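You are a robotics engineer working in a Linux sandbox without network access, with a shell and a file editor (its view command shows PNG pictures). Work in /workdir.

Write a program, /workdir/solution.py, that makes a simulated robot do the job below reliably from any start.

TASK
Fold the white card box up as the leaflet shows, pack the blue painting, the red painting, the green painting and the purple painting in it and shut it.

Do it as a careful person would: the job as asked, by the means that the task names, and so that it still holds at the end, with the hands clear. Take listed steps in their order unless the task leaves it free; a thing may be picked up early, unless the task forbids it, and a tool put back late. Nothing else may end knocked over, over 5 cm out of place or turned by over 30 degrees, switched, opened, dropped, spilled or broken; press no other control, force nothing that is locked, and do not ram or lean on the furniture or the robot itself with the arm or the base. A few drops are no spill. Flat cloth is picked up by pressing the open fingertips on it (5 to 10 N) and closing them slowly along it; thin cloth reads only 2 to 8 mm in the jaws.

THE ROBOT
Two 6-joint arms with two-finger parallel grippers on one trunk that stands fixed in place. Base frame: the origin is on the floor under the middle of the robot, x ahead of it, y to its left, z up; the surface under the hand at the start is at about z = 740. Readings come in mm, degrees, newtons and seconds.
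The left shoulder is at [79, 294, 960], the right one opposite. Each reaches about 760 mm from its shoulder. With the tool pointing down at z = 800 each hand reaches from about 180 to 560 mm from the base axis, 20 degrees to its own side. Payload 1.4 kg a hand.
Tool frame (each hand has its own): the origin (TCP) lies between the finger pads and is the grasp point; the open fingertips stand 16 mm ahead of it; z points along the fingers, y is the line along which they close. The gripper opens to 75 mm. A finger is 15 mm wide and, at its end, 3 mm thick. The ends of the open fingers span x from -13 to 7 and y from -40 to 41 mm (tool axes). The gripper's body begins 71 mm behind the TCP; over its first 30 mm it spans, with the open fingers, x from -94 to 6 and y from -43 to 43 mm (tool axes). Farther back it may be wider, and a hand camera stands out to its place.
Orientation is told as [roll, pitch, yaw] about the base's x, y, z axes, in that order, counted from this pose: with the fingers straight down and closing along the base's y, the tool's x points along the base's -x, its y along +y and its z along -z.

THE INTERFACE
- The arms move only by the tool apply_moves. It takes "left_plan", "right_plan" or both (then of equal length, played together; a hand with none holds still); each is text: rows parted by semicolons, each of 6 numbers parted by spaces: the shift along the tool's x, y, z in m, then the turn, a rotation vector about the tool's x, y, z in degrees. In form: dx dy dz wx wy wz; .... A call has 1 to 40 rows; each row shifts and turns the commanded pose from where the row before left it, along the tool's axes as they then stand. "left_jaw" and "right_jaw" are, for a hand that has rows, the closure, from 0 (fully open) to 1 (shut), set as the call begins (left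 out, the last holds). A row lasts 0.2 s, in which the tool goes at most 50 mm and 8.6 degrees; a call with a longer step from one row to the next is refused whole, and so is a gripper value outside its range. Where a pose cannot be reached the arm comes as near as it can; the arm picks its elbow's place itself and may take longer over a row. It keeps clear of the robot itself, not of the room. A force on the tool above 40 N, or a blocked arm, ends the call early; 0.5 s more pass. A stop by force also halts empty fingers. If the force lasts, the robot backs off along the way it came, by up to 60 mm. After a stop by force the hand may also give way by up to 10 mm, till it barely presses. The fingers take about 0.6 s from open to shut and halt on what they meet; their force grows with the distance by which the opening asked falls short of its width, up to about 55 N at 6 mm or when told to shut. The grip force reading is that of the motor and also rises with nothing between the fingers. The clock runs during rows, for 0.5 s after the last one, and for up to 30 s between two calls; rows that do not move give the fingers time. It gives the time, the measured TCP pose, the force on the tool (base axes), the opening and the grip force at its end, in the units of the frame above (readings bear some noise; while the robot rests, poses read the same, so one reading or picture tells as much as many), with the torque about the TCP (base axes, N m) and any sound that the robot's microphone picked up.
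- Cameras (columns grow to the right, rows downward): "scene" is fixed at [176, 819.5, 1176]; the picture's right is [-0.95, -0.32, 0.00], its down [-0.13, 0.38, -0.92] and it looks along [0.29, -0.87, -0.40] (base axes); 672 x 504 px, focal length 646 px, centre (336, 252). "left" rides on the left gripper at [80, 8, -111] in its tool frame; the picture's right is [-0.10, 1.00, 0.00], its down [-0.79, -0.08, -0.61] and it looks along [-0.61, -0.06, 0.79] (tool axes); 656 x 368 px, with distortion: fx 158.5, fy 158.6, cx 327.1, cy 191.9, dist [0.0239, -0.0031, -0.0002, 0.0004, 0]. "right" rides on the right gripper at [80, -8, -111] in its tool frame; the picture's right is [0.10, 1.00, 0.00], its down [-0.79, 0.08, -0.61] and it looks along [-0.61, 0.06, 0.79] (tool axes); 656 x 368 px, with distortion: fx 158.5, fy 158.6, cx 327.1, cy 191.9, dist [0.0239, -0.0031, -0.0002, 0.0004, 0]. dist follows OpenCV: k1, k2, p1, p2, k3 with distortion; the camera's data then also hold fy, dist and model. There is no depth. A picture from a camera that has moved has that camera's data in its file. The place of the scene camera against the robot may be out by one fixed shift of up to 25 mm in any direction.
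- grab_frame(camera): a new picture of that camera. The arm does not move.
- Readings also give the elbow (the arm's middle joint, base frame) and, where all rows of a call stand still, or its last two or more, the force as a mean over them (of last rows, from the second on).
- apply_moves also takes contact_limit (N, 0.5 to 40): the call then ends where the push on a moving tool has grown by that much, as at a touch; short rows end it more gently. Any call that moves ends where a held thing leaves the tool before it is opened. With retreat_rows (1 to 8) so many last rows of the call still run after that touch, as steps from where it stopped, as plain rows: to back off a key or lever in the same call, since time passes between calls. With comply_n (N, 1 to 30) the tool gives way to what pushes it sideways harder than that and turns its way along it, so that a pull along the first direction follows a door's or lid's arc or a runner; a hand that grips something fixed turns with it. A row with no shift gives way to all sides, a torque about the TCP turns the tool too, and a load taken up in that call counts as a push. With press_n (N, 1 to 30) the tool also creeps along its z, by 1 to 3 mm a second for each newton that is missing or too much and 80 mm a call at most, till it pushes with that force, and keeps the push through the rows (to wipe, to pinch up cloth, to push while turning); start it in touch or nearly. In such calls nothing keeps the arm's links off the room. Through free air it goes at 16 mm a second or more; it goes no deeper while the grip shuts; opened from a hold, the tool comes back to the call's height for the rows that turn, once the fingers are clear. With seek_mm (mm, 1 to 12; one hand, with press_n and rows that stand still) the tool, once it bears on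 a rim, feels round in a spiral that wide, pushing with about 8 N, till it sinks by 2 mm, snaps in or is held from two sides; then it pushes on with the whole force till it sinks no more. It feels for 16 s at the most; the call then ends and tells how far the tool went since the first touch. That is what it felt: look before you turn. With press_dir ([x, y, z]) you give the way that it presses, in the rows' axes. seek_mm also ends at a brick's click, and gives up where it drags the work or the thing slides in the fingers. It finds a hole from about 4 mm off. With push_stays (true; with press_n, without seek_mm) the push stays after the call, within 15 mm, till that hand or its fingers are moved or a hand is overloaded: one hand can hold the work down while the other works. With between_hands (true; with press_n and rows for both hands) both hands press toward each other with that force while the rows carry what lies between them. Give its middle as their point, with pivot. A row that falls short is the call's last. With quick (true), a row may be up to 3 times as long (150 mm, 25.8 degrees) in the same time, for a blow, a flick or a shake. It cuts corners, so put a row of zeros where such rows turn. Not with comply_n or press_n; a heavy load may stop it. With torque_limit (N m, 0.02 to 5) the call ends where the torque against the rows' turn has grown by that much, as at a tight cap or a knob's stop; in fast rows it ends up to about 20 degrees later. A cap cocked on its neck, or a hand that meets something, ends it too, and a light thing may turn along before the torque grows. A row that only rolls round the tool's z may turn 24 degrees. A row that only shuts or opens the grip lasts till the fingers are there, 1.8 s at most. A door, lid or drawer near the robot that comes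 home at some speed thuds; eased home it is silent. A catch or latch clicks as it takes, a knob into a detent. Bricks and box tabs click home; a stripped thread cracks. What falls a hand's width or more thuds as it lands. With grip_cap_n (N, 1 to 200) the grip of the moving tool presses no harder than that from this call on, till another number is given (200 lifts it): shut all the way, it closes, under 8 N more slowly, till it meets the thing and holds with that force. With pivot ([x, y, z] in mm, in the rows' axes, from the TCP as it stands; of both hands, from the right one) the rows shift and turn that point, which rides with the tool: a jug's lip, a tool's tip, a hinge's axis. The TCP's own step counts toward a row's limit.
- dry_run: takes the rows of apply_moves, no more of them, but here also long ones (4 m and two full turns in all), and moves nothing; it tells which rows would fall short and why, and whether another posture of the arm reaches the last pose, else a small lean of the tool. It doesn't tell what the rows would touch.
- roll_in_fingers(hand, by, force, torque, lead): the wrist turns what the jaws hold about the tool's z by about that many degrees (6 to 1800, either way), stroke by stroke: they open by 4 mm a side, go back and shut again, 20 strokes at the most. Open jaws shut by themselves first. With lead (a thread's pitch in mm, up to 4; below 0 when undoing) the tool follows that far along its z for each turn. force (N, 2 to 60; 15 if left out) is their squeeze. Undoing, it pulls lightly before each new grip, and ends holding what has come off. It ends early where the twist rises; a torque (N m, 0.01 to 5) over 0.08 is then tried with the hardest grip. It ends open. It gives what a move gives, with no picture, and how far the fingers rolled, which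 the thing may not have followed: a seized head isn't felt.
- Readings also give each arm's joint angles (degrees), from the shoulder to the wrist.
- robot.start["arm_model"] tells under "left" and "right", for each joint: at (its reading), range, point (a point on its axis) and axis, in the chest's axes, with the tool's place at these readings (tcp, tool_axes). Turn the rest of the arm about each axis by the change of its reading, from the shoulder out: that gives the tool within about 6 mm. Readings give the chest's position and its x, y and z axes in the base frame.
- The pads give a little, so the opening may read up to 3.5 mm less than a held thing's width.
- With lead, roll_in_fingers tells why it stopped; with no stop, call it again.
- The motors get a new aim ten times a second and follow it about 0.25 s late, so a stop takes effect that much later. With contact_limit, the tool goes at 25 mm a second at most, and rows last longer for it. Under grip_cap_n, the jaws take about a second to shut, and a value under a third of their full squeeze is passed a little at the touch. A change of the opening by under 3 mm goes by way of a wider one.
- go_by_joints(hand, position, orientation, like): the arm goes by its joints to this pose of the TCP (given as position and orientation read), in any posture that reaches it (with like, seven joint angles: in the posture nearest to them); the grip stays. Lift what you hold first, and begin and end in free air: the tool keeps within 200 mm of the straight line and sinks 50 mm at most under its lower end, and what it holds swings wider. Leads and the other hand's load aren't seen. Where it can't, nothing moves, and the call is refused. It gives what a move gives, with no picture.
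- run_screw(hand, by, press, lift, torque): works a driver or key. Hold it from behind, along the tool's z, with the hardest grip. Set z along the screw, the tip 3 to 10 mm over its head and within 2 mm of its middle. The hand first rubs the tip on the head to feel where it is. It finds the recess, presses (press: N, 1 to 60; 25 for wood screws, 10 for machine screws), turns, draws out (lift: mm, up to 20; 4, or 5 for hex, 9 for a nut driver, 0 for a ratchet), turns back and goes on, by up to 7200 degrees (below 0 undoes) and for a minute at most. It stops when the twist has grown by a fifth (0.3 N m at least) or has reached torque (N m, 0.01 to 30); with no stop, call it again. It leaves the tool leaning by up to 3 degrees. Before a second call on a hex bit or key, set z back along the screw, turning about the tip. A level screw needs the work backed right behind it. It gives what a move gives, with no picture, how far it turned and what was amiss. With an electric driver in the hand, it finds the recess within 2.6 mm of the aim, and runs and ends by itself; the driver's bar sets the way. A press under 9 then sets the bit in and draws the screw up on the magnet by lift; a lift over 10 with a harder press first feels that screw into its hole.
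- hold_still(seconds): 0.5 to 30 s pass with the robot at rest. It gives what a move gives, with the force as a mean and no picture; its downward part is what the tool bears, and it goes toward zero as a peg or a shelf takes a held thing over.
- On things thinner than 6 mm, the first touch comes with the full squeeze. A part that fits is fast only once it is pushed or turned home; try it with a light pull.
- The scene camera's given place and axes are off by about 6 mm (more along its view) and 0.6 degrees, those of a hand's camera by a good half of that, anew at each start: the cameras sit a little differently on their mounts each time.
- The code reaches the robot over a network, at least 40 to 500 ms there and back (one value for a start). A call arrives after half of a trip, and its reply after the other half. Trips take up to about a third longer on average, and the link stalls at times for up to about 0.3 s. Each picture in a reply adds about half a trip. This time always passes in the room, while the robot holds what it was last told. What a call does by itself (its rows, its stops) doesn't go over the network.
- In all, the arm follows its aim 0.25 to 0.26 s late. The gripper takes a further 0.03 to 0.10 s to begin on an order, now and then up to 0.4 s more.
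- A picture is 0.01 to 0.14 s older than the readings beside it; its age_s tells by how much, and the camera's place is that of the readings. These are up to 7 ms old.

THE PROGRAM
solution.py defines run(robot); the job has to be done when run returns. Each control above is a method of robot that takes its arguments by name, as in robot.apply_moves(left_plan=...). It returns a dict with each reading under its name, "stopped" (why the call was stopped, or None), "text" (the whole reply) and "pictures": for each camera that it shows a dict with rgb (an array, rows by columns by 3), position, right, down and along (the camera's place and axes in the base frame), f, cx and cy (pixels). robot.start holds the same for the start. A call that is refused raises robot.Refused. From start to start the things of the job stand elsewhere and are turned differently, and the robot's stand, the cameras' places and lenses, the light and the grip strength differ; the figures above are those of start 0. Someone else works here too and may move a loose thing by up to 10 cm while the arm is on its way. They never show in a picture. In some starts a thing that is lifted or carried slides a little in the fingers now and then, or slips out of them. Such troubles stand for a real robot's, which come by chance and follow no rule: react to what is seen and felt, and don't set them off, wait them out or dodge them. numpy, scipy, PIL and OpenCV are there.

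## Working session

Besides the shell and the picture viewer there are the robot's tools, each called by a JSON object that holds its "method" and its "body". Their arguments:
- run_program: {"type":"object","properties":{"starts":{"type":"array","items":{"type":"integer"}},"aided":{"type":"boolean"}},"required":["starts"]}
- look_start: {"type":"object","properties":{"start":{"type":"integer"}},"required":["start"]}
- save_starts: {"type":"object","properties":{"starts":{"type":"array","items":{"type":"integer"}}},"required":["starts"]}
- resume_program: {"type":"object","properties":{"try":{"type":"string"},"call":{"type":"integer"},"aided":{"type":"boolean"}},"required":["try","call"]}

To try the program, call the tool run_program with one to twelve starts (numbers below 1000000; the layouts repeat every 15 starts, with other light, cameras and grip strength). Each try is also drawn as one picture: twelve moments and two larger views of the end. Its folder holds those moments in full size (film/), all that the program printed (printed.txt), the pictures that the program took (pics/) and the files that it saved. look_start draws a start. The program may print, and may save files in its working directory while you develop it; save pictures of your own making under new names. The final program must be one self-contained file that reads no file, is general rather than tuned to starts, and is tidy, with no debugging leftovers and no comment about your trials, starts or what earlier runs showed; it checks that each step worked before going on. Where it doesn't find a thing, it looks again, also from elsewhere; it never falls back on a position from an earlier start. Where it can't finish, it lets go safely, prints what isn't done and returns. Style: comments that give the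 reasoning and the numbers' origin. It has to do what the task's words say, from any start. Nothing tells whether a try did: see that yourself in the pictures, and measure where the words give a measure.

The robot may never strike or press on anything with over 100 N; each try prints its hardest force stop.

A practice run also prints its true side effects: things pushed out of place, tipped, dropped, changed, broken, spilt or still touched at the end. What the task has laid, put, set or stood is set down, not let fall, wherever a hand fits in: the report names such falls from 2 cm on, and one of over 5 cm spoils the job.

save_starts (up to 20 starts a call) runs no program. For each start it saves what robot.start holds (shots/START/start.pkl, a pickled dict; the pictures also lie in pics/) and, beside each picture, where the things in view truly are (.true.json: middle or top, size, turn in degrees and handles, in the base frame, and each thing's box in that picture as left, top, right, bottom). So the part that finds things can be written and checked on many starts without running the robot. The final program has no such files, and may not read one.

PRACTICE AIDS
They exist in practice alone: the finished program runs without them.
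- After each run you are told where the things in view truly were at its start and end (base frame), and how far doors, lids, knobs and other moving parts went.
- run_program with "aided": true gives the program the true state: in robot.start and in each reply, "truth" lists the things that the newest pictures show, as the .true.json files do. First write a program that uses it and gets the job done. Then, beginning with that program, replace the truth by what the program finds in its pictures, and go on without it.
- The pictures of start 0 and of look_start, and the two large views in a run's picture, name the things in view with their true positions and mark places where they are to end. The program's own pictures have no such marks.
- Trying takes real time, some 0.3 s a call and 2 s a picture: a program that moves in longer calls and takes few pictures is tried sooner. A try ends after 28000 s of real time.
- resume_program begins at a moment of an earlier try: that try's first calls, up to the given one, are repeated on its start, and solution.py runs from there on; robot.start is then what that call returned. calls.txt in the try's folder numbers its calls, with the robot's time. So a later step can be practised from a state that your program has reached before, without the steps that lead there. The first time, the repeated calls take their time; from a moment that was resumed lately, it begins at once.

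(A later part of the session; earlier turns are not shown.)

```bash
cd /workdir/dev; cat p_fold.py
```

```text
# ---------------------------------------------------------------- folding

def unit(deg):
    return np.array([np.cos(np.radians(deg)), 0.0, np.sin(np.radians(deg))])


def on_lid(wall, lid, r):
    """A point on the outside of the lid, r beyond its crease (r < 0: on the back wall), in the frame of the back wall's crease."""
    slope = wall + lid * (r > 0)
    return CARD / 2 * (Z + unit(slope - 90)) + 43.3 * unit(wall) + r * unit(slope)


def behind(wall):
    """Where shut fingertips touch the back wall's outside, just under its top."""
    return CARD / 2 * Z + 39 * unit(wall) + np.interp(wall, [40, 80], [6, 4]) * unit(wall - 90)


class Station:
    """A hand at work across a crease. Its frame has x outward over the flat panel, y along the crease and z up."""

    def __init__(self, arm, frame, gap, flip, pitch=0.0):
        self.arm, self.frame, self.gap, self.flip, self.pitch = arm, frame, gap, flip, pitch

    def pose(self, p, lean=0.0, finger=1.0):
        """The outer (1) or inner (-1) fingertip at p, the fingers pointing inward by `lean` degrees."""
        R = rot(Y, lean) @ rot(Z, 90 + 180 * self.flip) @ rot(Y, -self.pitch) @ DOWN
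        corner = 6.0 * np.clip(self.pitch / 5, -1, 1)
        return self.frame @ tf(R, p - R @ [corner, (1 if self.flip else -1) * finger * self.gap / 2, 0])

    def tip(self, finger=1.0):
        corner = 6.0 * np.clip(self.pitch / 5, -1, 1)
        return ap(inv(self.frame) @ self.arm.pose, [corner, (1 if self.flip else -1) * finger * self.gap / 2, 0])

    def at(self, p, lean=0.0, push=(0, 0, 0), finger=1.0):
        T = self.pose(np.asarray(p, float), lean, finger)
        force = self.frame[:3, :3] @ push
        return T, np.r_[force, np.cross(ap(self.frame, p) - T[:3, 3], force)]


def station(arm, frame, gap, places, pitch=0.0):
    """The way round, and the least change of pitch, at which the arm reaches all these (place, lean)."""
    def merit(s):
        room = min(arm.room(s.pose(np.array(p, float), *rest)) for p, *rest in places)
        return min(room, 10) - 0.1 * abs(s.pitch - pitch) + 0.01 * min(room, 40)
    return max((Station(arm, frame, gap, flip, p) for flip in (False, True) for p in range(-10, 36, 5)), key=merit)


SIDES, WINGS, EARS, HEELS = ((name + 'R', name + 'L') for name in ('side', 'wing', 'ear', 'heel'))
LOOKOUTS = [{hand: tool([x, -y * SIGN[hand], TABLE + 150], turn * SIGN[hand], pitch) for hand in HANDS}
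            for x, y, turn, pitch in ((350, 270, 0, 0), (540, 250, 0, 15), (430, 110, 20, 5), (480, 370, -15, 10), (300, 200, 0, -15))]
OVERVIEWS = [(-10, 90, 35), (60, 110, 80), (-70, 130, 10)]


def gone(A, B, reach):
    """How far a thing of this reach has gone from one pose to the other, at its worst end."""
    return np.linalg.norm(A[:2, 3] - B[:2, 3]) + reach * np.radians(abs(wrap(yaw_of(A) - yaw_of(B))))


class Bench:
    """What is known of the box and the paintings, and the looks that keep it true."""

    def __init__(self, robot):
        self.rig = Rig(robot)
        self.B, self.angles, self.unsure, self.hidden = None, dict.fromkeys(CREASES, 0.0), [], ()
        self.paintings, self.held, self.cracked, self.tries = {}, None, set(), collections.Counter()

    def calibrate(self):
        for lookout in (None, *LOOKOUTS):
            if lookout:
                self.rig.travel(lookout)
            view, C, support = max(((view, *find_blank(view)) for view in map(self.rig.look, HANDS)), key=lambda sighting: sighting[2])
            if support:
                self.B = survey(self.rig, level_pose(view.pose, C))
                return
        raise Trouble('the flat box is not to be seen')

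    def travel(self, goals, jaws=None):
        self.rig.travel(goals, jaws, self.standing())

    def expect(self, **angles):
        """Notes where the work in hand should leave these creases; the next look tells where it has."""
        self.angles.update(angles)
        self.unsure.append(tuple(angles))
        self.tries.update(list(angles))
        self.cracked -= set(angles)

    def gapes(self, name):
        """Whether a fingertip fits under the panel's edge."""
        return name in self.cracked or self.angles[name] > 10

    def look(self):
        """Finds the box and its unsure creases, from where the hands are or else from above. Tells whether the hands have stayed."""
        found = False
        for k, overview in enumerate((None, *OVERVIEWS)):
            if overview:
                self.look_down(*overview)
            fit = track([self.rig.look(hand) for hand in HANDS], self.B, self.angles, self.unsure, self.hidden)
            if fit.found > 50 and fit.share > 0.6 and fit.doubt < 2.5:
                known = {name: fit.angles[name] for name in CREASES if fit.shows(name)}
                self.B, self.angles, found = fit.B, {**self.angles, **known}, True
                self.unsure = [group for group in self.unsure if not set(group) <= set(known)]
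                if not self.unsure:
                    break
        self.unsure = []
        if not found:
            raise Trouble('the box is not to be seen')
        return k == 0

    def look_down(self, ahead, aside, turn):
        if self.held:
            self.let_go()
        F = placed(self.B, self.angles)
        rims = {name: ap(T, rim) for name, T, rim in zip(NAMES, F, RIMS)}
        middle = np.mean([rims[name].mean(0) for name in ['floor'] + [group[0] for group in self.unsure]], 0)
        height = max(TABLE + 115, max(rim[:, 2].max() for rim in rims.values()) + 30)
        goals = {}
        for hand in HANDS:
            G = tool([middle[0] + ahead, middle[1] - aside * SIGN[hand], height], turn * SIGN[hand], 5)
            goals[hand] = self.rig.reachable(hand, G, goals.get(other(hand)))
        self.travel(goals, dict.fromkeys(HANDS, 75))

    def approach(self, goals, jaws):
        """Flies to poses that were planned for the box, and makes sure from there that it is still where it was."""
        planned = self.B
        self.travel(goals, jaws)
        stayed = self.look()
        if gone(planned, self.B, 150) > 4.5:
            raise Moved
        if not stayed:
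            self.travel(goals, jaws)

    def seek(self, colour):
        """Looks for a painting from where the hands are and then from each lookout, noting any other one that is missing."""
        for lookout in (None, *LOOKOUTS):
            if colour in self.paintings:
                break
            if lookout:
                self.travel(lookout, dict.fromkeys(HANDS, 75))
            views = [self.rig.look(hand) for hand in HANDS]
            for name in set(HUES) - set(self.paintings):
                quality, P = max((find_painting(view, name) for view in views), key=lambda sighting: sighting[0])
                if quality > 0.5:
                    self.paintings[name] = P
        if colour not in self.paintings:
            raise Trouble('the %s painting is not to be seen' % colour)
        return self.paintings[colour]

    def crease(self, name, along=0.0):
        parent, point, axis = PANELS[name][:3]
        flat = tf(np.array([np.cross(Z, axis), -axis, Z]).T, np.array([*point, 0]) + np.abs(axis) * along)
        return self.B @ frames(self.angles)[parent] @ flat

    def spots(self, frame, across, along):
        """A grid of places in a crease's frame, in the floor's coordinates."""
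        return [ap(inv(self.B) @ frame, [u, v, 0])[:2] for u in across for v in along]

    def nearer(self, frame):
        """The hand on whose side the frame's x points."""
        return 'left' if frame[1, 0] > 0 else 'right'

    def standing(self, coming=()):
        """For each panel that stands up, now or at one of the `coming` sets of angles: the move into its frame, and its bounds there."""
        out = {}
        for change in ({}, *coming):
            for name, F in frames({**self.angles, **change}).items():
                outline = np.array(PANELS[name][3])
                if ap(F, np.c_[outline, 0 * outline[:, 0]])[:, 2].max() > 15:
                    out[name, F.tobytes()] = (inv(self.B @ F), np.r_[outline.min(0), CARD / 2], np.r_[outline.max(0), CARD / 2])
        return list(out.values())

    def let_go(self):
        holder, T, push = self.held
        self.held = None
        self.rig.move({holder: [(T, 0.1 * push), shifted(T, 8 * Z), shifted(T, 20 * Z)]}, mm=5)
        self.rig.move({holder: shifted(T, 70 * Z)}, mm=15)

    def back_off(self):
        """Takes the load off the hands, opens what they may grip and draws them out along their fingers."""
        self.held = None
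        poses = {hand: self.rig[hand].pose for hand in HANDS}
        self.rig.move(poses, {hand: min(75, self.rig[hand].width + 14) for hand in HANDS}, rest=1, grip_cap_n=200)
        self.rig.move({hand: self.rig.reachable(hand, T @ tf(None, -Z * np.clip(TABLE + 120 - T[2, 3], 0, 70))) for hand, T in poses.items()})


class Folder(Bench):
    """The ways in which the two hands work the card."""

    def stance(self, hand, poses, busy, force, coming):
        """Of these poses for a pressing hand, the one with most room to the other arm on its way, the joints' ends and the walls."""
        arm, worker, push, panels = self.rig[hand], self.rig[other(hand)], -force * np.r_[Z, 0, 0, 0], self.standing(coming)
        busy = [(worker.joints(T)[0], effort) for T, effort in map(waypoint, busy)]
        busy = np.vstack([balls(worker.hand, q + share * worker.effort(q, effort) / STIFFNESS) for q, effort in busy for share in {0, effort.any()}])
        radii = BALLS[:, 4:] + np.resize(BALLS[:, 4], len(busy))

        def merit(T):
            q, room = arm.joints(T)
            if room < 3:
                return room - 100
            told, (raised, spare) = q + arm.effort(q, push) / STIFFNESS, arm.joints(shifted(T, 70 * Z))
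            gaps = [(cdist(balls(hand, j), busy) - radii).min() for j in (q, told, raised)]
            room = min(room, spare, inverse(hand, forward(hand, told)[0])[1])
            least = min(*gaps, 3 * room, trunk_room(hand, told), trunk_room(hand, raised), 45, 25 + 100 * (arm.hardest(T) / force - 1))
            return min(least, 3 * hand_room(T, 0, panels) - 6) + 10 * -T[2, 2]
        T = max(poses, key=merit)
        return shifted(T, Z * (6 * abs(T[2, 0]) + 3 * abs(T[2, 1])))

    def bear_down(self, hand, T, force):
        force = min(force, self.rig[hand].hardest(T))
        push = -force * np.r_[Z, 0, 0, 0]
        self.rig.move({hand: [shifted(T, 20 * Z), shifted(T, 3 * Z)]}, mm=9)
        self.rig.move({hand: [(T, push * 2 / force), (T, push)]}, mm=3)
        self.held = (hand, T, push)

    def begin(self, hand, gap, path, spots, force=20.0, coming=()):
        """Brings a hand to the start of its path, and presses the other one's shut fingers on one of the spots."""
        holder = other(hand)
        tilts = [np.eye(3)] + [rot(rot(Z, a + yaw_of(self.B)) @ X, lean) for a in range(0, 360, 45) for lean in (15, 28)]
        heading = np.degrees(np.arctan2(*(self.B[:3, 3] - arm_base(holder))[1::-1]))
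        T = self.stance(holder, (tf(tilt @ rot(Z, heading + turn) @ DOWN, ap(self.B, [*spot, CARD])) for spot in spots for turn in range(-90, 91, 30) for tilt in tilts), path, force, coming)
        self.approach({hand: path[0], holder: shifted(T, 60 * Z)}, {hand: gap, holder: 0})
        self.bear_down(holder, T, force)

    def work(self, hand, path, jaws=None, **options):
        """Moves one hand while the other leans against half of its sideways push."""
        path = path if isinstance(path, list) else [path]
        holder, T, push = self.held
        return self.rig.move({hand: path, holder: [(T, push - np.r_[0.5 * w[1][:2], 0, 0, 0, 0]) for w in path]}, None if jaws is None else {hand: jaws}, **options)

    def sweep(self, s, place, need, start, end):
        """Pushes a panel round its crease, aiming a short stride ahead of the fingertip and as hard as it takes.

        For the angle a, place(a) gives the tip's place and the hand's lean, and need(a) the expected force. Returns the angle reached.
        """
        a, extra, tries = start, np.zeros(3), 0
        while a < end - 5 and tries < 4:
            aim = min(end, a + np.interp(a, [10, 70], [13, 20]))
            p, lean = place(aim)
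            T, push = s.at(p, lean, need((a + aim) / 2) + extra)
            self.work(s.arm.hand, (T, s.arm.bearable(s.arm.joints(T)[0], push, stuck=True)), mm=5, deg=4, rest=1)
            tip = s.tip()
            passed = [b for b in np.arange(start, aim + 40) if (tip - place(b)[0]) @ need(b) >= 0]
            reached = max(passed, default=start)
            extra = (0.5 if reached > a + 8 else 0.9) * extra + [0.14, 0, 0.3] * (p - tip)
            a, tries = (reached, 0) if reached > a + 2 else (a, tries + 1)
        return a

    def crack(self, name, opposite, edge, width, along=0.0, top=33.0, squeeze=8.0):
        """Holds one panel flat and lifts the edge of the opposite one, so that the card between turns up."""
        frame, reach, lean = self.crease(opposite, along), edge + width, 8
        hand = self.nearer(frame)

        def arc(a, squeeze, out=0.0):
            return s.at((reach + out) * unit(a) - width * X, lean, min(a / 15, 1) * 250 / reach * unit(a + 90) - squeeze * unit(a))
        s = station(self.rig[hand], frame, 45, [((edge + 10, 0, 0), lean), (reach * unit(top) - width * X, lean)])
        self.begin(hand, s.gap, [s.pose([edge + 9, 0, 50], lean), arc(0, squeeze), arc(top, squeeze)], self.spots(frame, [-width - 0.7 * edge], [0]))
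        self.rig.move({hand: [s.at([edge + 9, 0, 20], lean), s.at([edge + 9, 0, 5], lean)]}, mm=9)
        self.rig.move({hand: s.at([edge + 9, 0, 0], lean, -2.5 * Z)}, mm=3)
        self.work(hand, s.at([edge, 0, 0], lean, -4 * Z - 4 * X), mm=3, rest=1)
        self.work(hand, s.at([edge, 0, 0], lean, -4 * Z - squeeze * X), mm=3)
        reached = 0.0
        for a, pace in ((0.06, 3), (0.3, 7), (0.52, 8), (0.75, 8), (1, 8)):
            self.work(hand, arc(a * top, squeeze), mm=pace)
            x, _, z = s.tip() + width * X
            if np.hypot(x, z) < reach - 18:
                self.work(hand, s.at((x - width, 0, z + 15), lean), mm=10)
                break
            reached = np.degrees(np.arctan2(z, x))
        else:
            self.work(hand, [arc(0.7 * top, squeeze), arc(0.4 * top, squeeze), arc(0.35 * top, 0, 3), arc(0.35 * top, 0, 16)], mm=10)
        self.let_go()
        if reached < 22:
            raise Trouble('the card slipped off the fingertip')
        self.angles[name] = 6.0
        self.cracked.add(name)

    def fold(self, name, edge, strength, end, spots, along=0.0, lean=22.0):
        """Scoops up a cracked panel and presses it over to `end` degrees."""
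        frame, first = self.crease(name, along), self.angles[name]
        hand = self.nearer(frame)

        def ramp(a):
            """The panel's edge rides up the finger's pad. The tip stays low, where the panel cannot give way all at once."""
            return CARD / 2 * (Z - unit(a + 90)) + edge * unit(a) - np.interp(a, [5, 22, 55], [3, 4.5, edge - 15]) * unit(58), 32

        def place(a):
            return CARD / 2 * (Z - unit(a + 90)) + np.interp(a, [100, 130], [edge - 11, edge - 9]) * unit(a), np.interp(a, [55, 80], [32, lean])

        def need(a):
            return strength * unit(np.interp(a, [55, 180], [150, 260]))
        s = station(self.rig[hand], frame, 30, [((edge + 9, 0, 0), 32), place(end)])
        above = s.pose([edge + 9, 0, 50], 32) if first < 45 else s.pose(place(first)[0] + [14, 0, 40], lean)
        self.begin(hand, s.gap, [above, s.at(*place(90), need(90)), s.at(*place(end), 1.5 * need(end)), s.pose(place(0.45 * end)[0] + [10, 0, 40], lean)], spots)
        self.expect(**{name: 0.6 * end - 8})
        if first < 45:
            self.rig.move({hand: [s.at([edge + 9, 0, 20], 32), s.at([edge + 9, 0, 5], 32)]}, mm=9)
            self.rig.move({hand: s.at([edge + 9, 0, 1.5], 32, -1.5 * Z)}, mm=3)
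            self.work(hand, s.at([edge - 3, 0, 1.5], 32, -strength * X - Z), mm=3.5, rest=1)
            if self.sweep(s, ramp, lambda a: 1.8 * strength * unit(np.interp(a, [15, 35], [152, 166])), 8, 55) < 40:
                raise Trouble('the fingertip did not get under the card')
            self.work(hand, [s.at(*ramp(55), need(55)), s.at(*place(60), need(60))], mm=4)
        else:
            self.work(hand, s.at(place(first)[0] + 14 * X, lean), mm=8)
        reached = self.sweep(s, place, need, max(first, 60), end)
        if reached > 160:
            self.work(hand, s.at(*place(end), 3 * need(end)), rest=1)
        back = [s.at(*place(a), 0.5 * need(a) * max(0, 1 - k / 3)) for k, a in enumerate(np.arange(reached - 18, 0.45 * reached, -18))]
        p = place(0.45 * reached)[0]
        self.work(hand, back + [s.at(p, lean), s.at(p + 40 * Z + 10 * X, lean)], mm=7)
        self.let_go()

    def tuck(self, name, end=164.0):
        """Grips an ear and turns it about its crease until it nearly meets its side wall."""
        side, (_, y), axis = PANELS[name][:3]
        frame = self.crease(side)
        hand, r = self.nearer(frame), 44 if name in EARS else 41
        way = np.sign(y * frame[:3, 1] @ self.B[:3, 1])
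        s = Station(self.rig[hand], frame, 0, way < 0, 15)
        flat, wall = s.pose(np.array([2.0, way * (abs(y) + r), 23]), 4), self.B @ frames({side: 86})[side]

        def turned(e):
            return wall @ about(axis, e, [0, y, CARD / 2]) @ inv(wall) @ flat
        first = self.angles[name]
        spots = self.spots(frame, [-125, -150], -way * np.array([0, 35, 105, 140])) + self.spots(frame, [-170], -way * np.array([105, 140]))
        self.begin(hand, 30, [shifted(turned(first), 45 * Z)] + [turned(e) for e in np.linspace(first, end, 9)] + [turned(92) @ tf(None, -50 * Z)], spots, 18)
        self.expect(**{name: 0.6 * end - 13})
        self.rig.move({hand: turned(first)}, mm=9)
        self.rig.move({hand: turned(first)}, {hand: 0}, rest=3, grip_cap_n=25)
        self.rig.move({hand: [turned(e) for e in np.linspace(first, end, 12)[1:]]}, mm=8, deg=7.5, rest=2)
        self.rig.move({hand: [turned(e) for e in np.linspace(end, 92, 6)[1:]]}, mm=8, deg=7.5)
        self.drop_wall(hand, turned(92))
        self.let_go()

    def take_wall(self, s, moves=(), spots=None):
        """Grips the wall at a station, with the other hand holding one of the spots if any are given; returns the hand's pose."""
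        hand, G = s.arm.hand, s.pose(np.array([2 + s.gap / 2, 0, 18]), 4)
        if spots:
            self.begin(hand, s.gap, [shifted(G, 50 * Z)] + [M @ G for M in moves], spots)
        else:
            self.approach({hand: shifted(G, 50 * Z), other(hand): PARK[other(hand)]}, {hand: s.gap})
        self.rig.move({hand: G}, mm=8)
        self.rig.move({hand: G}, {hand: 0}, rest=4, grip_cap_n=20)
        return G

    def handle(self, moves, hands=HANDS, sides=SIDES, along=0.0):
        """The station at a side wall from which an arm best follows these moves of the box, and its joints' room."""
        def room(s):
            G = s.pose(np.array([2 + s.gap / 2, 0, 18]), 4)
            return min(s.arm.room(T) for T in [shifted(G, 50 * Z)] + [M @ G for M in moves] + [shifted(moves[-1] @ G, 50 * Z)])
        options = [Station(self.rig[hand], self.crease(side, along), 36, flip, pitch) for hand in hands for side in sides for flip in (False, True) for pitch in (0, 12, 24)]
        s = max(options, key=lambda s: min(room(s), 25) - 0.4 * s.pitch)
        return s, room(s)

    def drop_wall(self, hand, G):
        self.rig.move({hand: G}, {hand: 30}, rest=1, grip_cap_n=200)
        self.rig.move({hand: G @ tf(None, -50 * Z)}, mm=12)

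    def carry(self, target):
        """Slides the box toward the target by a side wall; only half of a wide turn if no arm reaches all the way."""
        moves = [blend(self.B, target, t) @ inv(self.B) for t in np.linspace(0, 1, 7)]
        s, room = self.handle(moves)
        if room < 5 and abs(wrap(yaw_of(target) - yaw_of(self.B))) > 30:
            return self.carry(blend(self.B, target, 0.5))
        G, hand = self.take_wall(s), s.arm.hand
        self.rig.move({hand: [M @ G for M in moves[1:]]}, mm=10, deg=3.5)
        self.B = target
        self.drop_wall(hand, moves[-1] @ G)

    def drag(self, target):
        """Slides the flat blank to the target under a fingertip of each hand."""
        M, spot, poses = target @ inv(self.B), np.array([-12, 0, CARD]), {}
        for frame in map(self.crease, SIDES):
            hand = self.nearer(frame)
            poses[hand] = station(self.rig[hand], frame, 0, [(spot, 12), (spot + 50 * Z, 12)]).pose(spot, 12)
        self.approach({hand: shifted(T, 55 * Z) for hand, T in poses.items()}, dict.fromkeys(HANDS, 0))
        self.rig.move({hand: [shifted(T, 20 * Z), shifted(T, 4 * Z)] for hand, T in poses.items()}, mm=9)
        self.rig.move({hand: (T, -6 * Z) for hand, T in poses.items()}, mm=3)
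        ways = {hand: (M @ T - T)[:3, 3] for hand, T in poses.items()}
        self.rig.move({hand: (M @ T, 2 * ways[hand] / (np.linalg.norm(ways[hand]) + 5) - 6 * Z) for hand, T in poses.items()}, mm=7, rest=1)
        self.B = target
        self.rig.move({hand: [M @ T, shifted(M @ T, 60 * Z)] for hand, T in poses.items()}, mm=10)

    def heave(self, name, spots, hand, side, along, top=34.0):
        """Holds a panel flat at one of the spots and turns the tray up about that panel's crease, by a side wall."""
        frame = self.crease(name)
        moves = [frame @ about(Y, a, CARD / 2 * Z) @ inv(frame) for a in (0, top / 2, top)]
        G = self.take_wall(self.handle(moves, [hand], [side], along)[0], moves, spots)
        lever = np.linalg.norm(ap(inv(frame), G[:3, 3])[[0, 2]])

        def turned(a):
            M = frame @ about(Y, a, CARD / 2 * Z) @ inv(frame)
            return M @ G, (M[:3, 2] * (260 / lever + 0.4) + M[:3, :3] @ frame[:3, 0]) * min(a / 15, 1)
        self.work(hand, [turned(a * top) for a in (0.33, 0.67, 1)], mm=8, deg=3, rest=1)
        self.work(hand, [turned(a * top) for a in (0.67, 0.4)] + [(turned(0.3 * top)[0], np.zeros(3))], mm=8, deg=3)
        self.let_go()
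        self.rig.move({hand: G}, mm=6, deg=3)
        self.drop_wall(hand, G)
        self.angles[name] = 0.4 * top - 7
        self.cracked.add(name)

    def front_station(self):
        frame = self.crease('front')
        hand = self.nearer(frame)
        s = station(self.rig[hand], frame, 30, [((100, 0, 0), 15), ((0, 0, 80), 5), ((45, 0, 15), -15)])
        s.frame = shifted(frame, 8 * s.pose(np.zeros(3))[:3, 0] * [1, 1, 0])
        return s, hand

    def hold_for_front(self, s, path):
        self.begin(s.arm.hand, s.gap, path, [(x, y) for x in (-40, 0, 40) for y in (35, 50)])

    def crease_roll(self):
        """Lifts the front upright, grips its end and swings it back down, so that the wall's top creases bend; then presses them flat."""
        (s, hand), edge = self.front_station(), 91.3
        self.hold_for_front(s, [s.pose([edge + 10, 0, 50], 15), s.pose([0, 0, 80], 8), s.pose([15, 0, 58], 0), s.pose([34, 0, 3], -25, -1), s.pose([-20, 0, 50], 20, -1), s.pose([0, 0, 5], 0)])
        self.expect(front=14, top=44)
        self.rig.move({hand: [s.at([edge + 10, 0, 20], 15), s.at([edge + 10, 0, 2], 15)]}, mm=8)
        for part in ((6,), (18, 30), (42, 54), (66, 78)):
            self.work(hand, [s.at(edge * unit(a) - [2.5, 0, min(10, 4 + a / 2)], np.interp(a, [50, 90], [15, 8]), min(a / 18, 1) * 2.6 * unit(a + 90) - np.interp(a, [30, 70], [3.5, 0]) * unit(a)) for a in part], mm=6, rest=1)
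        s.gap = 16

        def bent(front, lean, force):
            return s.at(1.5 * Z + 34 * unit(front) + 1.5 * unit(front + 90), lean, force * unit(0.7 * front - 90), -1)
        self.work(hand, s.at([-8, 0, 60], 4, -3 * X, -1), s.gap, mm=6)
        self.work(hand, s.at([-6, 0, 35], 0, -2 * X, -1), mm=6)
        s.gap = 20
        self.work(hand, [bent(*p) for p in ((72, -6, 1.5), (60, -12, 4), (45, -16, 8), (30, -20, 11), (15, -24, 13), (0, -25, 15))], s.gap, mm=4, rest=1)
        s.gap = 40
        self.work(hand, [bent(10, -5, 5), bent(25, 5, 0), s.at([25, 0, 50], 15, finger=-1), s.at([35, 0, 85], 20, finger=-1)], s.gap, mm=7)

    def roll_front(self):
        """Sweeps the inner wall over with the inner fingertip, the outer finger following to back the front wall, and pinches the two."""
        s, hand = self.front_station()
        s.gap = 40

        def touch(front, bend, r=29.0):
            return 1.5 * Z + 43.2 * unit(front) + 6.5 * unit(front + min(bend - 8, 90)) + r * unit(front + bend) + np.interp(bend, [60, 120], [4.5, 1.5]) * unit(front + bend - 90)
        first = touch(self.angles['front'], self.angles['inner'] + self.angles['top']) + 18 * X
        path = [s.pose(first + 45 * Z, 20, -1), s.pose(first, 20, -1), s.pose(touch(70, 70), 20, -1), s.pose(touch(90, 170), 0, -1)]
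        if self.held:
            self.rig.move({hand: path[0]}, {hand: s.gap})
        else:
            self.hold_for_front(s, path)
        self.angles.update(top=85, inner=95)
        self.expect(front=89.5)
        self.rig.move({hand: path[1]}, mm=9)
        for front, bend, lean, force, way in ((45, 56, 20, 1.5, 180), (65, 68, 20, 3, 205), (78, 80, 20, 4.5, 232), (86, 92, 18, 6, 255), (89, 104, 14, 7.5, 268)):
            self.work(hand, s.at(touch(front, bend), lean, force * unit(way), -1), mm=4, rest=1)
        self.pinch_front(s, hand)

    def pinch_front(self, s, hand):
        s.gap = 32
        self.work(hand, [s.at([1.5, 0, z], lean, -8 * Z - X) for z, lean in ((31, 6), (25, 0))], s.gap, mm=4, rest=1)
        s.gap = 15
        self.work(hand, s.at([1.5, 0, 22], 0, -8 * Z - X), 0, mm=4, rest=3)
        s.gap = 29
        self.work(hand, [s.at([1.5, 0, z], 0, -press * Z - X) for z, press in ((20, 7), (5, 5))], s.gap, mm=4, rest=1)
        s.gap = 9.5
        self.work(hand, s.at([1.5, 0, 6], 0, -X), 0, mm=4, rest=3)
        self.seat_front(s, hand)

    def seat_front(self, s, hand):
        """Slides the lightly shut fingers down the wall until its tabs click, and presses them home."""
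        self.rig.heard = ''
        for _ in range(3):
            self.work(hand, s.at([1.5, 0, 14], 0, 4 * Z), 0, mm=3, rest=2, grip_cap_n=9)
            self.work(hand, s.at([1.5, 0, 3], 0, -18 * Z), 0, mm=3, rest=2, grip_cap_n=18)
            if 'click' in self.rig.heard:
                break
        wall, s.gap = s.tip(0)[0], 22
        self.work(hand, [s.at([wall, 0, z], 0, finger=0) for z in (6, 60)], s.gap, mm=9, grip_cap_n=200)
        s.gap = 4
        self.work(hand, [s.at([wall - 2, 0, z], 0, -press * Z, 0) for z, press in ((56, 0), (48, 1), (46, 26))], s.gap, mm=3, rest=1)
        self.work(hand, [s.at([wall - 2, 0, z], 0, finger=0) for z in (46, 75)], mm=8)
        self.let_go()
```

```bash
cd /workdir/dev; cat p_lid.py p_job.py p_paint.py
```

```text
    def raise_back(self, end=88.0):
        """Lifts the lid, drives the shut fingers along the bench under the back wall's top and pushes it up."""
        frame = self.crease('back')
        hand = self.nearer(frame)
        s = station(self.rig[hand], frame, 0, [((215, 0, 6), 52), (on_lid(10, 40, 100), 52), ((40, 0, 3), 50), (behind(end), 50)])
        self.begin(hand, 0, [s.pose([215, 0, 56], 52), s.pose(on_lid(10, 40, 100), 52), s.pose(behind(end), 50)], [(0, 0), (0, -10), (0, -20)], coming=[{'back': a, 'lid': 30} for a in np.linspace(40, end, 7)])
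        self.expect(back=38, lid=17)
        self.rig.move({hand: s.pose([215, 0, 8], 52)}, mm=8)
        self.work(hand, s.at([180, 0, 7], 52, -1.5 * X), mm=5)
        self.work(hand, [s.at(on_lid(wall, lid, r), 52, force * unit(wall + lid + 90)) for wall, lid, r, force in ((2, 12, 128, 1), (6, 30, 118, 1.2), (9, 50, 100, 1.4), (10, 62, 80, 1.8), (10, 63, 45, 2.5), (10, 60, 25, 2.5))], mm=7)
        self.work(hand, [s.at([58, 0, 12], 50, -X), s.at([56, 0, 2], 50, -X - Z)], mm=6, rest=1)
        self.work(hand, s.at([42, 0, 2], 50, -4 * X - 2 * Z), mm=3, rest=1)
        self.push_back(s, end)

    def push_back(self, s, end):
        hand = s.arm.hand
        self.sweep(s, lambda a: (behind(a), 50), lambda a: np.interp(a, [14, 50], [4, 5.5]) * unit(max(140, a + 90)), 5, end)
        self.work(hand, [s.at(behind(65), 50, 2 * unit(155)), s.at(behind(45), 50), s.at([70, 0, 25], 52), s.at([130, 0, 45], 52), s.at([150, 0, 90], 45)], mm=7)
        self.let_go()

    def shut(self):
        """One hand props the front wall while the other brings the back wall and the lid over; then the first tucks the flap in."""
        back, front = self.crease('back'), self.crease('front')
        rear = self.nearer(back)
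        fore, wall, lid = other(rear), self.angles['back'], self.angles['lid']
        first = on_lid(wall, lid, 52)
        k = station(self.rig[rear], back, 57, [((200, 0, 110), 52, -1), (first, 52, -1), (on_lid(90, 84, 42), 40, -1), (on_lid(90, 90, 42), 30, -1)])
        f = station(self.rig[fore], front, 0, [((30, 0, 80), 45), ((4, 0, 28), 45), ((20, 0, 31), 8)])
        self.approach({rear: k.pose([200, 0, 110], 52, -1), fore: f.pose([30, 0, 80], 45)}, {rear: k.gap - 2, fore: 0})
        self.expect(back=89.5, lid=90)
        self.angles['flap'] = 87
        self.rig.move({rear: [k.pose(first + 70 * X, 52, -1), k.pose(first + 12 * X, 52, -1)], fore: [f.pose([15, 0, 25], 45), f.pose([6, 0, 22], 45)]}, mm=9)
        for b, a, r, force, lean in ((0.7 * wall + 27, lid + 6, 52, 0.8, 52), (0.35 * wall + 58, lid + 13, 52, 1.6, 50), (90, lid / 2 + 32, 50, 2.6, 46), (90, 58, 47, 3.5, 44), (90, 73, 44, 4.5, 42), (90, 84, 42, 6, 40)):
            push = force * unit(max(180, b + a + 80))
            self.rig.move({rear: k.at(on_lid(b, a, r), lean, push, -1), fore: f.at([3.5, 0, 22], 45, push[0] * X)}, mm=5, rest=1)
        self.rig.move({rear: k.at(on_lid(90, 84, 42), 40, -7 * Z, -1), fore: f.at([10, 0, 22], 45)}, mm=4)
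        self.rig.move({fore: [f.at([45, 0, 25], 40), f.at([36, 0, 29], 8)]}, mm=9)
        self.tuck_flap(k, f)

    def tuck_flap(self, k, f):
        rear, fore = k.arm.hand, f.arm.hand
        prop = k.tip()
        for x, z, lean, force, lift, press in ((22, 30, 8, 0, 0, 7), (17, 30, 8, 1.5, 0, 6), (13, 38, 8, 2.5, 3, 4), (7, 48, 9, 3, 6, 3), (-2, 50, 12, 3.5, 8, 2.5), (-10, 50, 15, 4, 9, 2.5), (-12, 50, 16, 4.5, 9, 2.5)):
            slid = k.tip()[0] - 1.5
            self.rig.move({fore: f.at([x - slid, 0, z], lean, -force * X), rear: k.at(prop, 40 + lift, -press * Z - 0.6 * force * X)}, mm=4, rest=1)
        for lift, press in ((5, 7), (1, 10), (-2, 12)):
            slid = k.tip()[0] - 1.5
            self.rig.move({fore: f.at([-9 - slid, 0, 50], 17, -4 * X + Z), rear: k.at(prop, 40 + lift, -press * Z - 2.5 * X)}, mm=4, deg=3, rest=1)
        self.rig.move({fore: [f.at([8, 0, 56], 17), f.at([50, 0, 80], 17)], rear: k.at(prop, 38, -12 * Z)}, mm=6)
        self.rig.move({rear: k.at(prop, 36, -13 * Z)}, mm=4, rest=1)
        self.rig.move({rear: [k.at(prop + 3 * X, 40), k.at([20, 0, 60], 40), k.at([60, 0, 120], 30)]}, mm=8)

    def grasp(self, P, target):
        """The hand and its poses for taking a painting from P and leaving it at the target, leaning no more than the reach asks."""
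        def best_way_round(hand, T, pitch, roll):
            ways = [T @ tool([0, 0, 3 + 6 * unit(abs(pitch))[2] + 25 * unit(abs(roll))[2]], flip, pitch, roll) for flip in (0, 180)]
            return [(min(self.rig[hand].room(shifted(G, h * Z)) for h in (0, 50)), G) for G in ways]

        def option(hand, pitch, roll):
            (a, G), (b, end) = (max(best_way_round(hand, T, pitch, roll), key=lambda way: way[0]) for T in (P, target))
            return min(a, b, 6) - 0.08 * abs(pitch) - 0.5 * abs(roll), hand, G, end
        hand = 'left' if P[1, 3] + target[1, 3] > 0 else 'right'
        return max((option(hand, p, r) for p in range(-30, 41, 10) for r in range(-12, 13, 4)), key=lambda o: o[0])[1:]

    def sight(self, hand, colour, P, within):
        """Looks for a painting near P; it counts as lost unless it is seen."""
        quality, seen = find_painting(self.rig.look(hand), colour, P[2, 3], P[:2, 3], (within, within))
        self.paintings.pop(colour, None)
        if quality < 0.45:
            raise Trouble('the %s painting is not where it was' % colour)
        self.paintings[colour] = seen if abs(wrap(yaw_of(seen) - yaw_of(P))) < 90 else slid(seen, (0, 0, 180))
        return self.paintings[colour]

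    def shift_painting(self, colour, target, height):
        """Takes a painting to the target, with its underside at this height above the bench on the way."""
        P = self.seek(colour)
        hand, G, end = self.grasp(P, target)
        arm, aside = self.rig[hand], {other(hand): PARK[other(hand)]}
        self.travel({hand: shifted(G, 50 * Z), **aside}, {hand: 72})
        seen = self.sight(hand, colour, P, 150)
        if gone(P, seen, 40) > 20:
            raise Moved
        G = seen @ inv(P) @ G
        self.rig.move({hand: shifted(G, 20 * Z)}, mm=10)
        self.rig.settle(hand, within=1.5)
        self.rig.move({hand: G}, mm=6)
        del self.paintings[colour]
        self.rig.move({hand: G}, {hand: 0}, rest=4, grip_cap_n=25)
        above = [shifted(T, Z * (height + TABLE - Q[2, 3])) for T, Q in ((G, P), (end, target))]
        try:
            for go in (lambda: self.rig.move({hand: above[0]}, mm=10), lambda: self.rig.fly({hand: above[1]}), lambda: self.set_down(hand, end)):
                if abs(arm.width - 47) > 5:
                    raise Trouble('the %s painting is not in the fingers' % colour)
                go()
        except Trouble:
            if abs(arm.width - 47) < 5:
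                self.rig.fly({hand: above[0]}, over=above[0][2, 3])
                self.set_down(hand, G)
            raise
        self.sight(hand, colour, target, 70)

    def set_down(self, hand, G):
        self.rig.move({hand: [shifted(G, 4 * Z), (G, -2 * Z)]}, mm=6)
        self.rig.move({hand: G}, {hand: 60}, rest=1, grip_cap_n=200)
        self.rig.move({hand: shifted(G, 55 * Z)}, mm=12)


# ---------------------------------------------------------------- the job

STACKS = {'blue': (-33, 3), 'red': (33, 3), 'green': (-33, 19), 'purple': (33, 19)}


class Job(Folder):
    """The steps in the leaflet's order. Each takes the next piece of its work in hand, and returns True when none is left."""

    def __init__(self, robot):
        super().__init__(robot)
        self.packed = []

    def there(self, x, y, yaw, mm=14, deg=6):
        """Whether the box is at this place; if not, it is taken there."""
        target = flat_pose(x, y, yaw)
        if gone(self.B, target, 0) < mm and abs(wrap(yaw_of(self.B) - yaw)) < deg:
            return True
        (self.carry if max(self.angles[name] for name in SIDES) > 60 else self.drag)(target)
        return False

    def short(self, name, good, enough):
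        """Whether a crease wants more work. After two goes at it, less will do."""
        return self.angles[name] < (good if self.tries[name] < 2 else enough)

    def find_box(self):
        if self.B is not None:
            return True
        self.calibrate()

    def make_room(self):
        for colour in STACKS:
            self.seek(colour)
        for colour, P in sorted(self.paintings.items(), key=lambda item: -abs(item[1][1, 3])):
            if np.abs(ap(P, CORNERS)[:, 1]).min() < 300:
                return self.shift_painting(colour, self.free_spot(colour), 22)
        return True

    def free_spot(self, colour):
        """A place at the side of the bench, clear of the blank and with room for the fingers between the other paintings."""
        P = self.paintings[colour]
        others = np.array([Q[:3, 3] for name, Q in self.paintings.items() if name != colour])
        card = np.vstack([ap(T, rim) for T, rim in zip(placed(self.B, self.angles), RIMS)])

        def merit(spot):
            room = min(cdist([spot], others).min() - 105, cdist([spot], card).min() - 75, 0)
            return 10 * room - abs(abs(spot[1]) - 360) - 0.3 * abs(spot[0] - 330) - 0.2 * np.linalg.norm(spot - P[:3, 3])
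        return tf(None, max((np.array([x, y * np.sign(P[1, 3]), TABLE]) for x in range(300, 541, 10) for y in (340, 360, 380, 400)), key=merit))

    def raise_pair(self, names, edge, width, along, strength, end, low):
        """The next move in raising two opposite panels: both are cracked before either is folded, if they can be."""
        for name, opposite in (names, names[::-1]):
            if not self.gapes(name) and self.angles[opposite] < 15:
                return self.crack(name, opposite, edge, width, along)
        name = max(low, key=self.gapes)
        frame = self.crease(name, along)
        if self.gapes(name):
            self.fold(name, edge, strength, end, self.spots(frame, np.array([-36, -48, -58]) - width / 2, [0]), along)
        else:
            self.heave(name, self.spots(frame, [0.6 * edge], [0]), other(self.nearer(frame)), names[1 - names.index(name)], along)

    def raise_sides(self):
        low = [name for name in SIDES if self.short(name, 76, 68)]
        if not low:
            return True
        if any(map(self.gapes, SIDES)) or self.there(430, 0, 90 * np.sign(yaw_of(self.B)), 90, 36):
            self.raise_pair(SIDES, 43.1, 183, 0, 4.0, 148, low)

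    def turn_ears(self):
        for ear, heel, place in (('earR', 'heelR', (450, 50, -122)), ('earL', 'heelL', (450, -50, -58))):
            for name, end, good, enough in ((ear, 164, 78, 70), (heel, 175, 87, 83)):
                if self.short(name, good, enough):
                    return self.there(*place) and self.tuck(name, end)
        return True

    def lock_front(self):
        if self.angles['front'] > 82:
            self.angles.update(front=89.5, top=85, inner=95, earR=89.6, earL=89.6)
            self.hidden = ('top', 'inner', *EARS)
            return True
        if self.angles['top'] > 80:
            self.unsure = [('front', 'top'), ('top', 'inner')]
            self.look()
        if not self.gapes('front') and self.angles['top'] < 25:
            if self.there(420, 80, -65):
                self.heave('front', [(30, -86), (45, -86)], 'left', 'sideL', 20)
        elif self.held or self.there(385, -50, 5):
            self.roll_front() if self.angles['top'] > 25 else self.crease_roll()

    def raise_wings(self):
        low = [name for name in WINGS if self.short(name, 86, 80)]
        if not low:
            return True
        if self.there(310, 0, -90, 20):
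            self.raise_pair(WINGS, 35.2, 174, 189, 4.4, 174, low)

    def raise_flap(self):
        if not self.short('flap', 38, 30):
            return True
        if not self.there(430, -180, 18, 20, 8):
            return
        if self.gapes('flap'):
            return self.fold('flap', 35.7, 3.6, 100, [(x, 160) for x in (-30, 0, 30)])
        self.heave('flap', [(x, 254) for x in (-30, 0, 30)], 'right', 'sideL', 20, 42)

    def crease_back(self):
        if not self.short('back', 28, 20):
            return True
        if self.there(430, -180, 18, 25, 10):
            self.raise_back()

    def pack(self):
        for colour, (x, z) in STACKS.items():
            if colour not in self.packed:
                if self.there(420, 0, -90, 25, 10):
                    target = self.B @ tf(rot(Z, 90), [x, 2, z])
                    self.shift_painting(colour, target, 62)
                    if gone(self.paintings[colour], target, 35) < 20:
                        self.packed.append(colour)
                return
        return True

    def close(self):
        if self.angles['back'] > 83 and self.angles['lid'] > 83:
            return True
        if self.there(400, -40, 0, 18):
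            self.shut()

    def finish(self, step, goes):
        """Repeats a step until it has nothing left to do, looking at the box after each go."""
        for _ in range(goes):
            try:
                if step():
                    return
                if step != self.make_room:
                    self.look()
            except Moved:
                pass
            except Trouble as trouble:
                print('Trying again, as %s.' % trouble)
                self.recover()
        raise Trouble('it did not work in %d goes' % goes)

    def recover(self):
        self.back_off()
        if self.B is not None:
            self.look()


def run(robot):
    job = Job(robot)
    steps = [('find the box', job.find_box, 4), ('move the paintings aside', job.make_room, 14), ('fold the side walls up', job.raise_sides, 18),
             ('turn the ears in', job.turn_ears, 22), ('roll the front wall over', job.lock_front, 20), ('fold the wings up', job.raise_wings, 18),
             ('fold the flap up', job.raise_flap, 12), ('crease the back wall', job.crease_back, 8), ('pack the paintings', job.pack, 18),
             ('shut the box', job.close, 10)]
    for k, (_, step, goes) in enumerate(steps):
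        try:
            job.finish(step, goes)
        except (Trouble, Moved, robot.Refused) as trouble:
            print('Not done: %s (%s).' % ('; '.join(what for what, _, _ in steps[k:]), trouble))
            break
    else:
        print('The box is folded, packed and shut.')
    job.travel(PARK, dict.fromkeys(HANDS, 75))


PAINTING = np.array([70.0, 50.0, 16.0])
CORNERS = np.array(list(itertools.product((-0.5, 0.5), (-0.5, 0.5), (0, 1)))) * PAINTING
HUES = {'blue': (195, 245), 'red': (-14, 14), 'green': (68, 165), 'purple': (255, 335)}


def find_painting(view, colour, foot=TABLE, middle=(450, 0), half=(290, 480)):
    """How well a painting that lies at this height is seen (0 to 1), and its pose.

    Its marbling is of its hue and of white, never as brown as the bench, so its outline is laid over as much of those as it can cover.
    """
    hue, saturation, value = cv2.split(cv2.cvtColor(cv2.GaussianBlur(view.rgb, (0, 0), 0.7), cv2.COLOR_RGB2HSV))
    low, high = HUES[colour]
    own = (((hue - low) % 360 < high - low) & (saturation > 0.22) & (value > 0.2 * view.level)).astype(np.float32)
    brown = (np.abs(hue - 36) < 16) & (saturation > 0.26) & (saturation < 0.65)
    worth = np.where(own, 0.75, np.where(view.black, 0, np.where(brown, -1.25, -0.15))).astype(np.float32)
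    P = level_grid(middle, half, 4, foot + PAINTING[2])
    dense = cv2.blur(view.sample(own, view.project(P), 0), (13, 13))
    dense[np.linalg.norm(P - view.pose[:3, 3], axis=2) > 2.6 * (view.pose[2, 3] - foot)] = 0
    if dense.max() < 0.2:
        return 0.0, None
    place = tf(None, P.reshape(-1, 3)[dense.argmax()] - PAINTING[2] * Z)

    def covered(x, image=worth):
        hull = cv2.convexHull(view.project(ap(slid(place, x), CORNERS)).astype(np.float32))[:, 0]
        corner, size = np.floor(hull.min(0)).astype(int), np.ceil(np.ptp(hull, axis=0)).astype(int) + 2
        mask = cv2.fillConvexPoly(np.zeros(size[::-1], np.uint8), np.round((hull - corner) * 16).astype(np.int32), 255, cv2.LINE_AA, 4) / 255
        total = (cv2.warpAffine(image, np.c_[np.eye(2), -corner], tuple(size), flags=cv2.INTER_NEAREST) * mask).sum()
        return total if image is worth else total / mask.sum()
    x = max((climb(covered, np.array([0.0, 0, yaw]), (8, 4), 2) for yaw in (0, 60, 120)), key=covered)
    x = climb(covered, x, (2, 1), 2)
    return covered(x, own - brown), slid(place, x)
```

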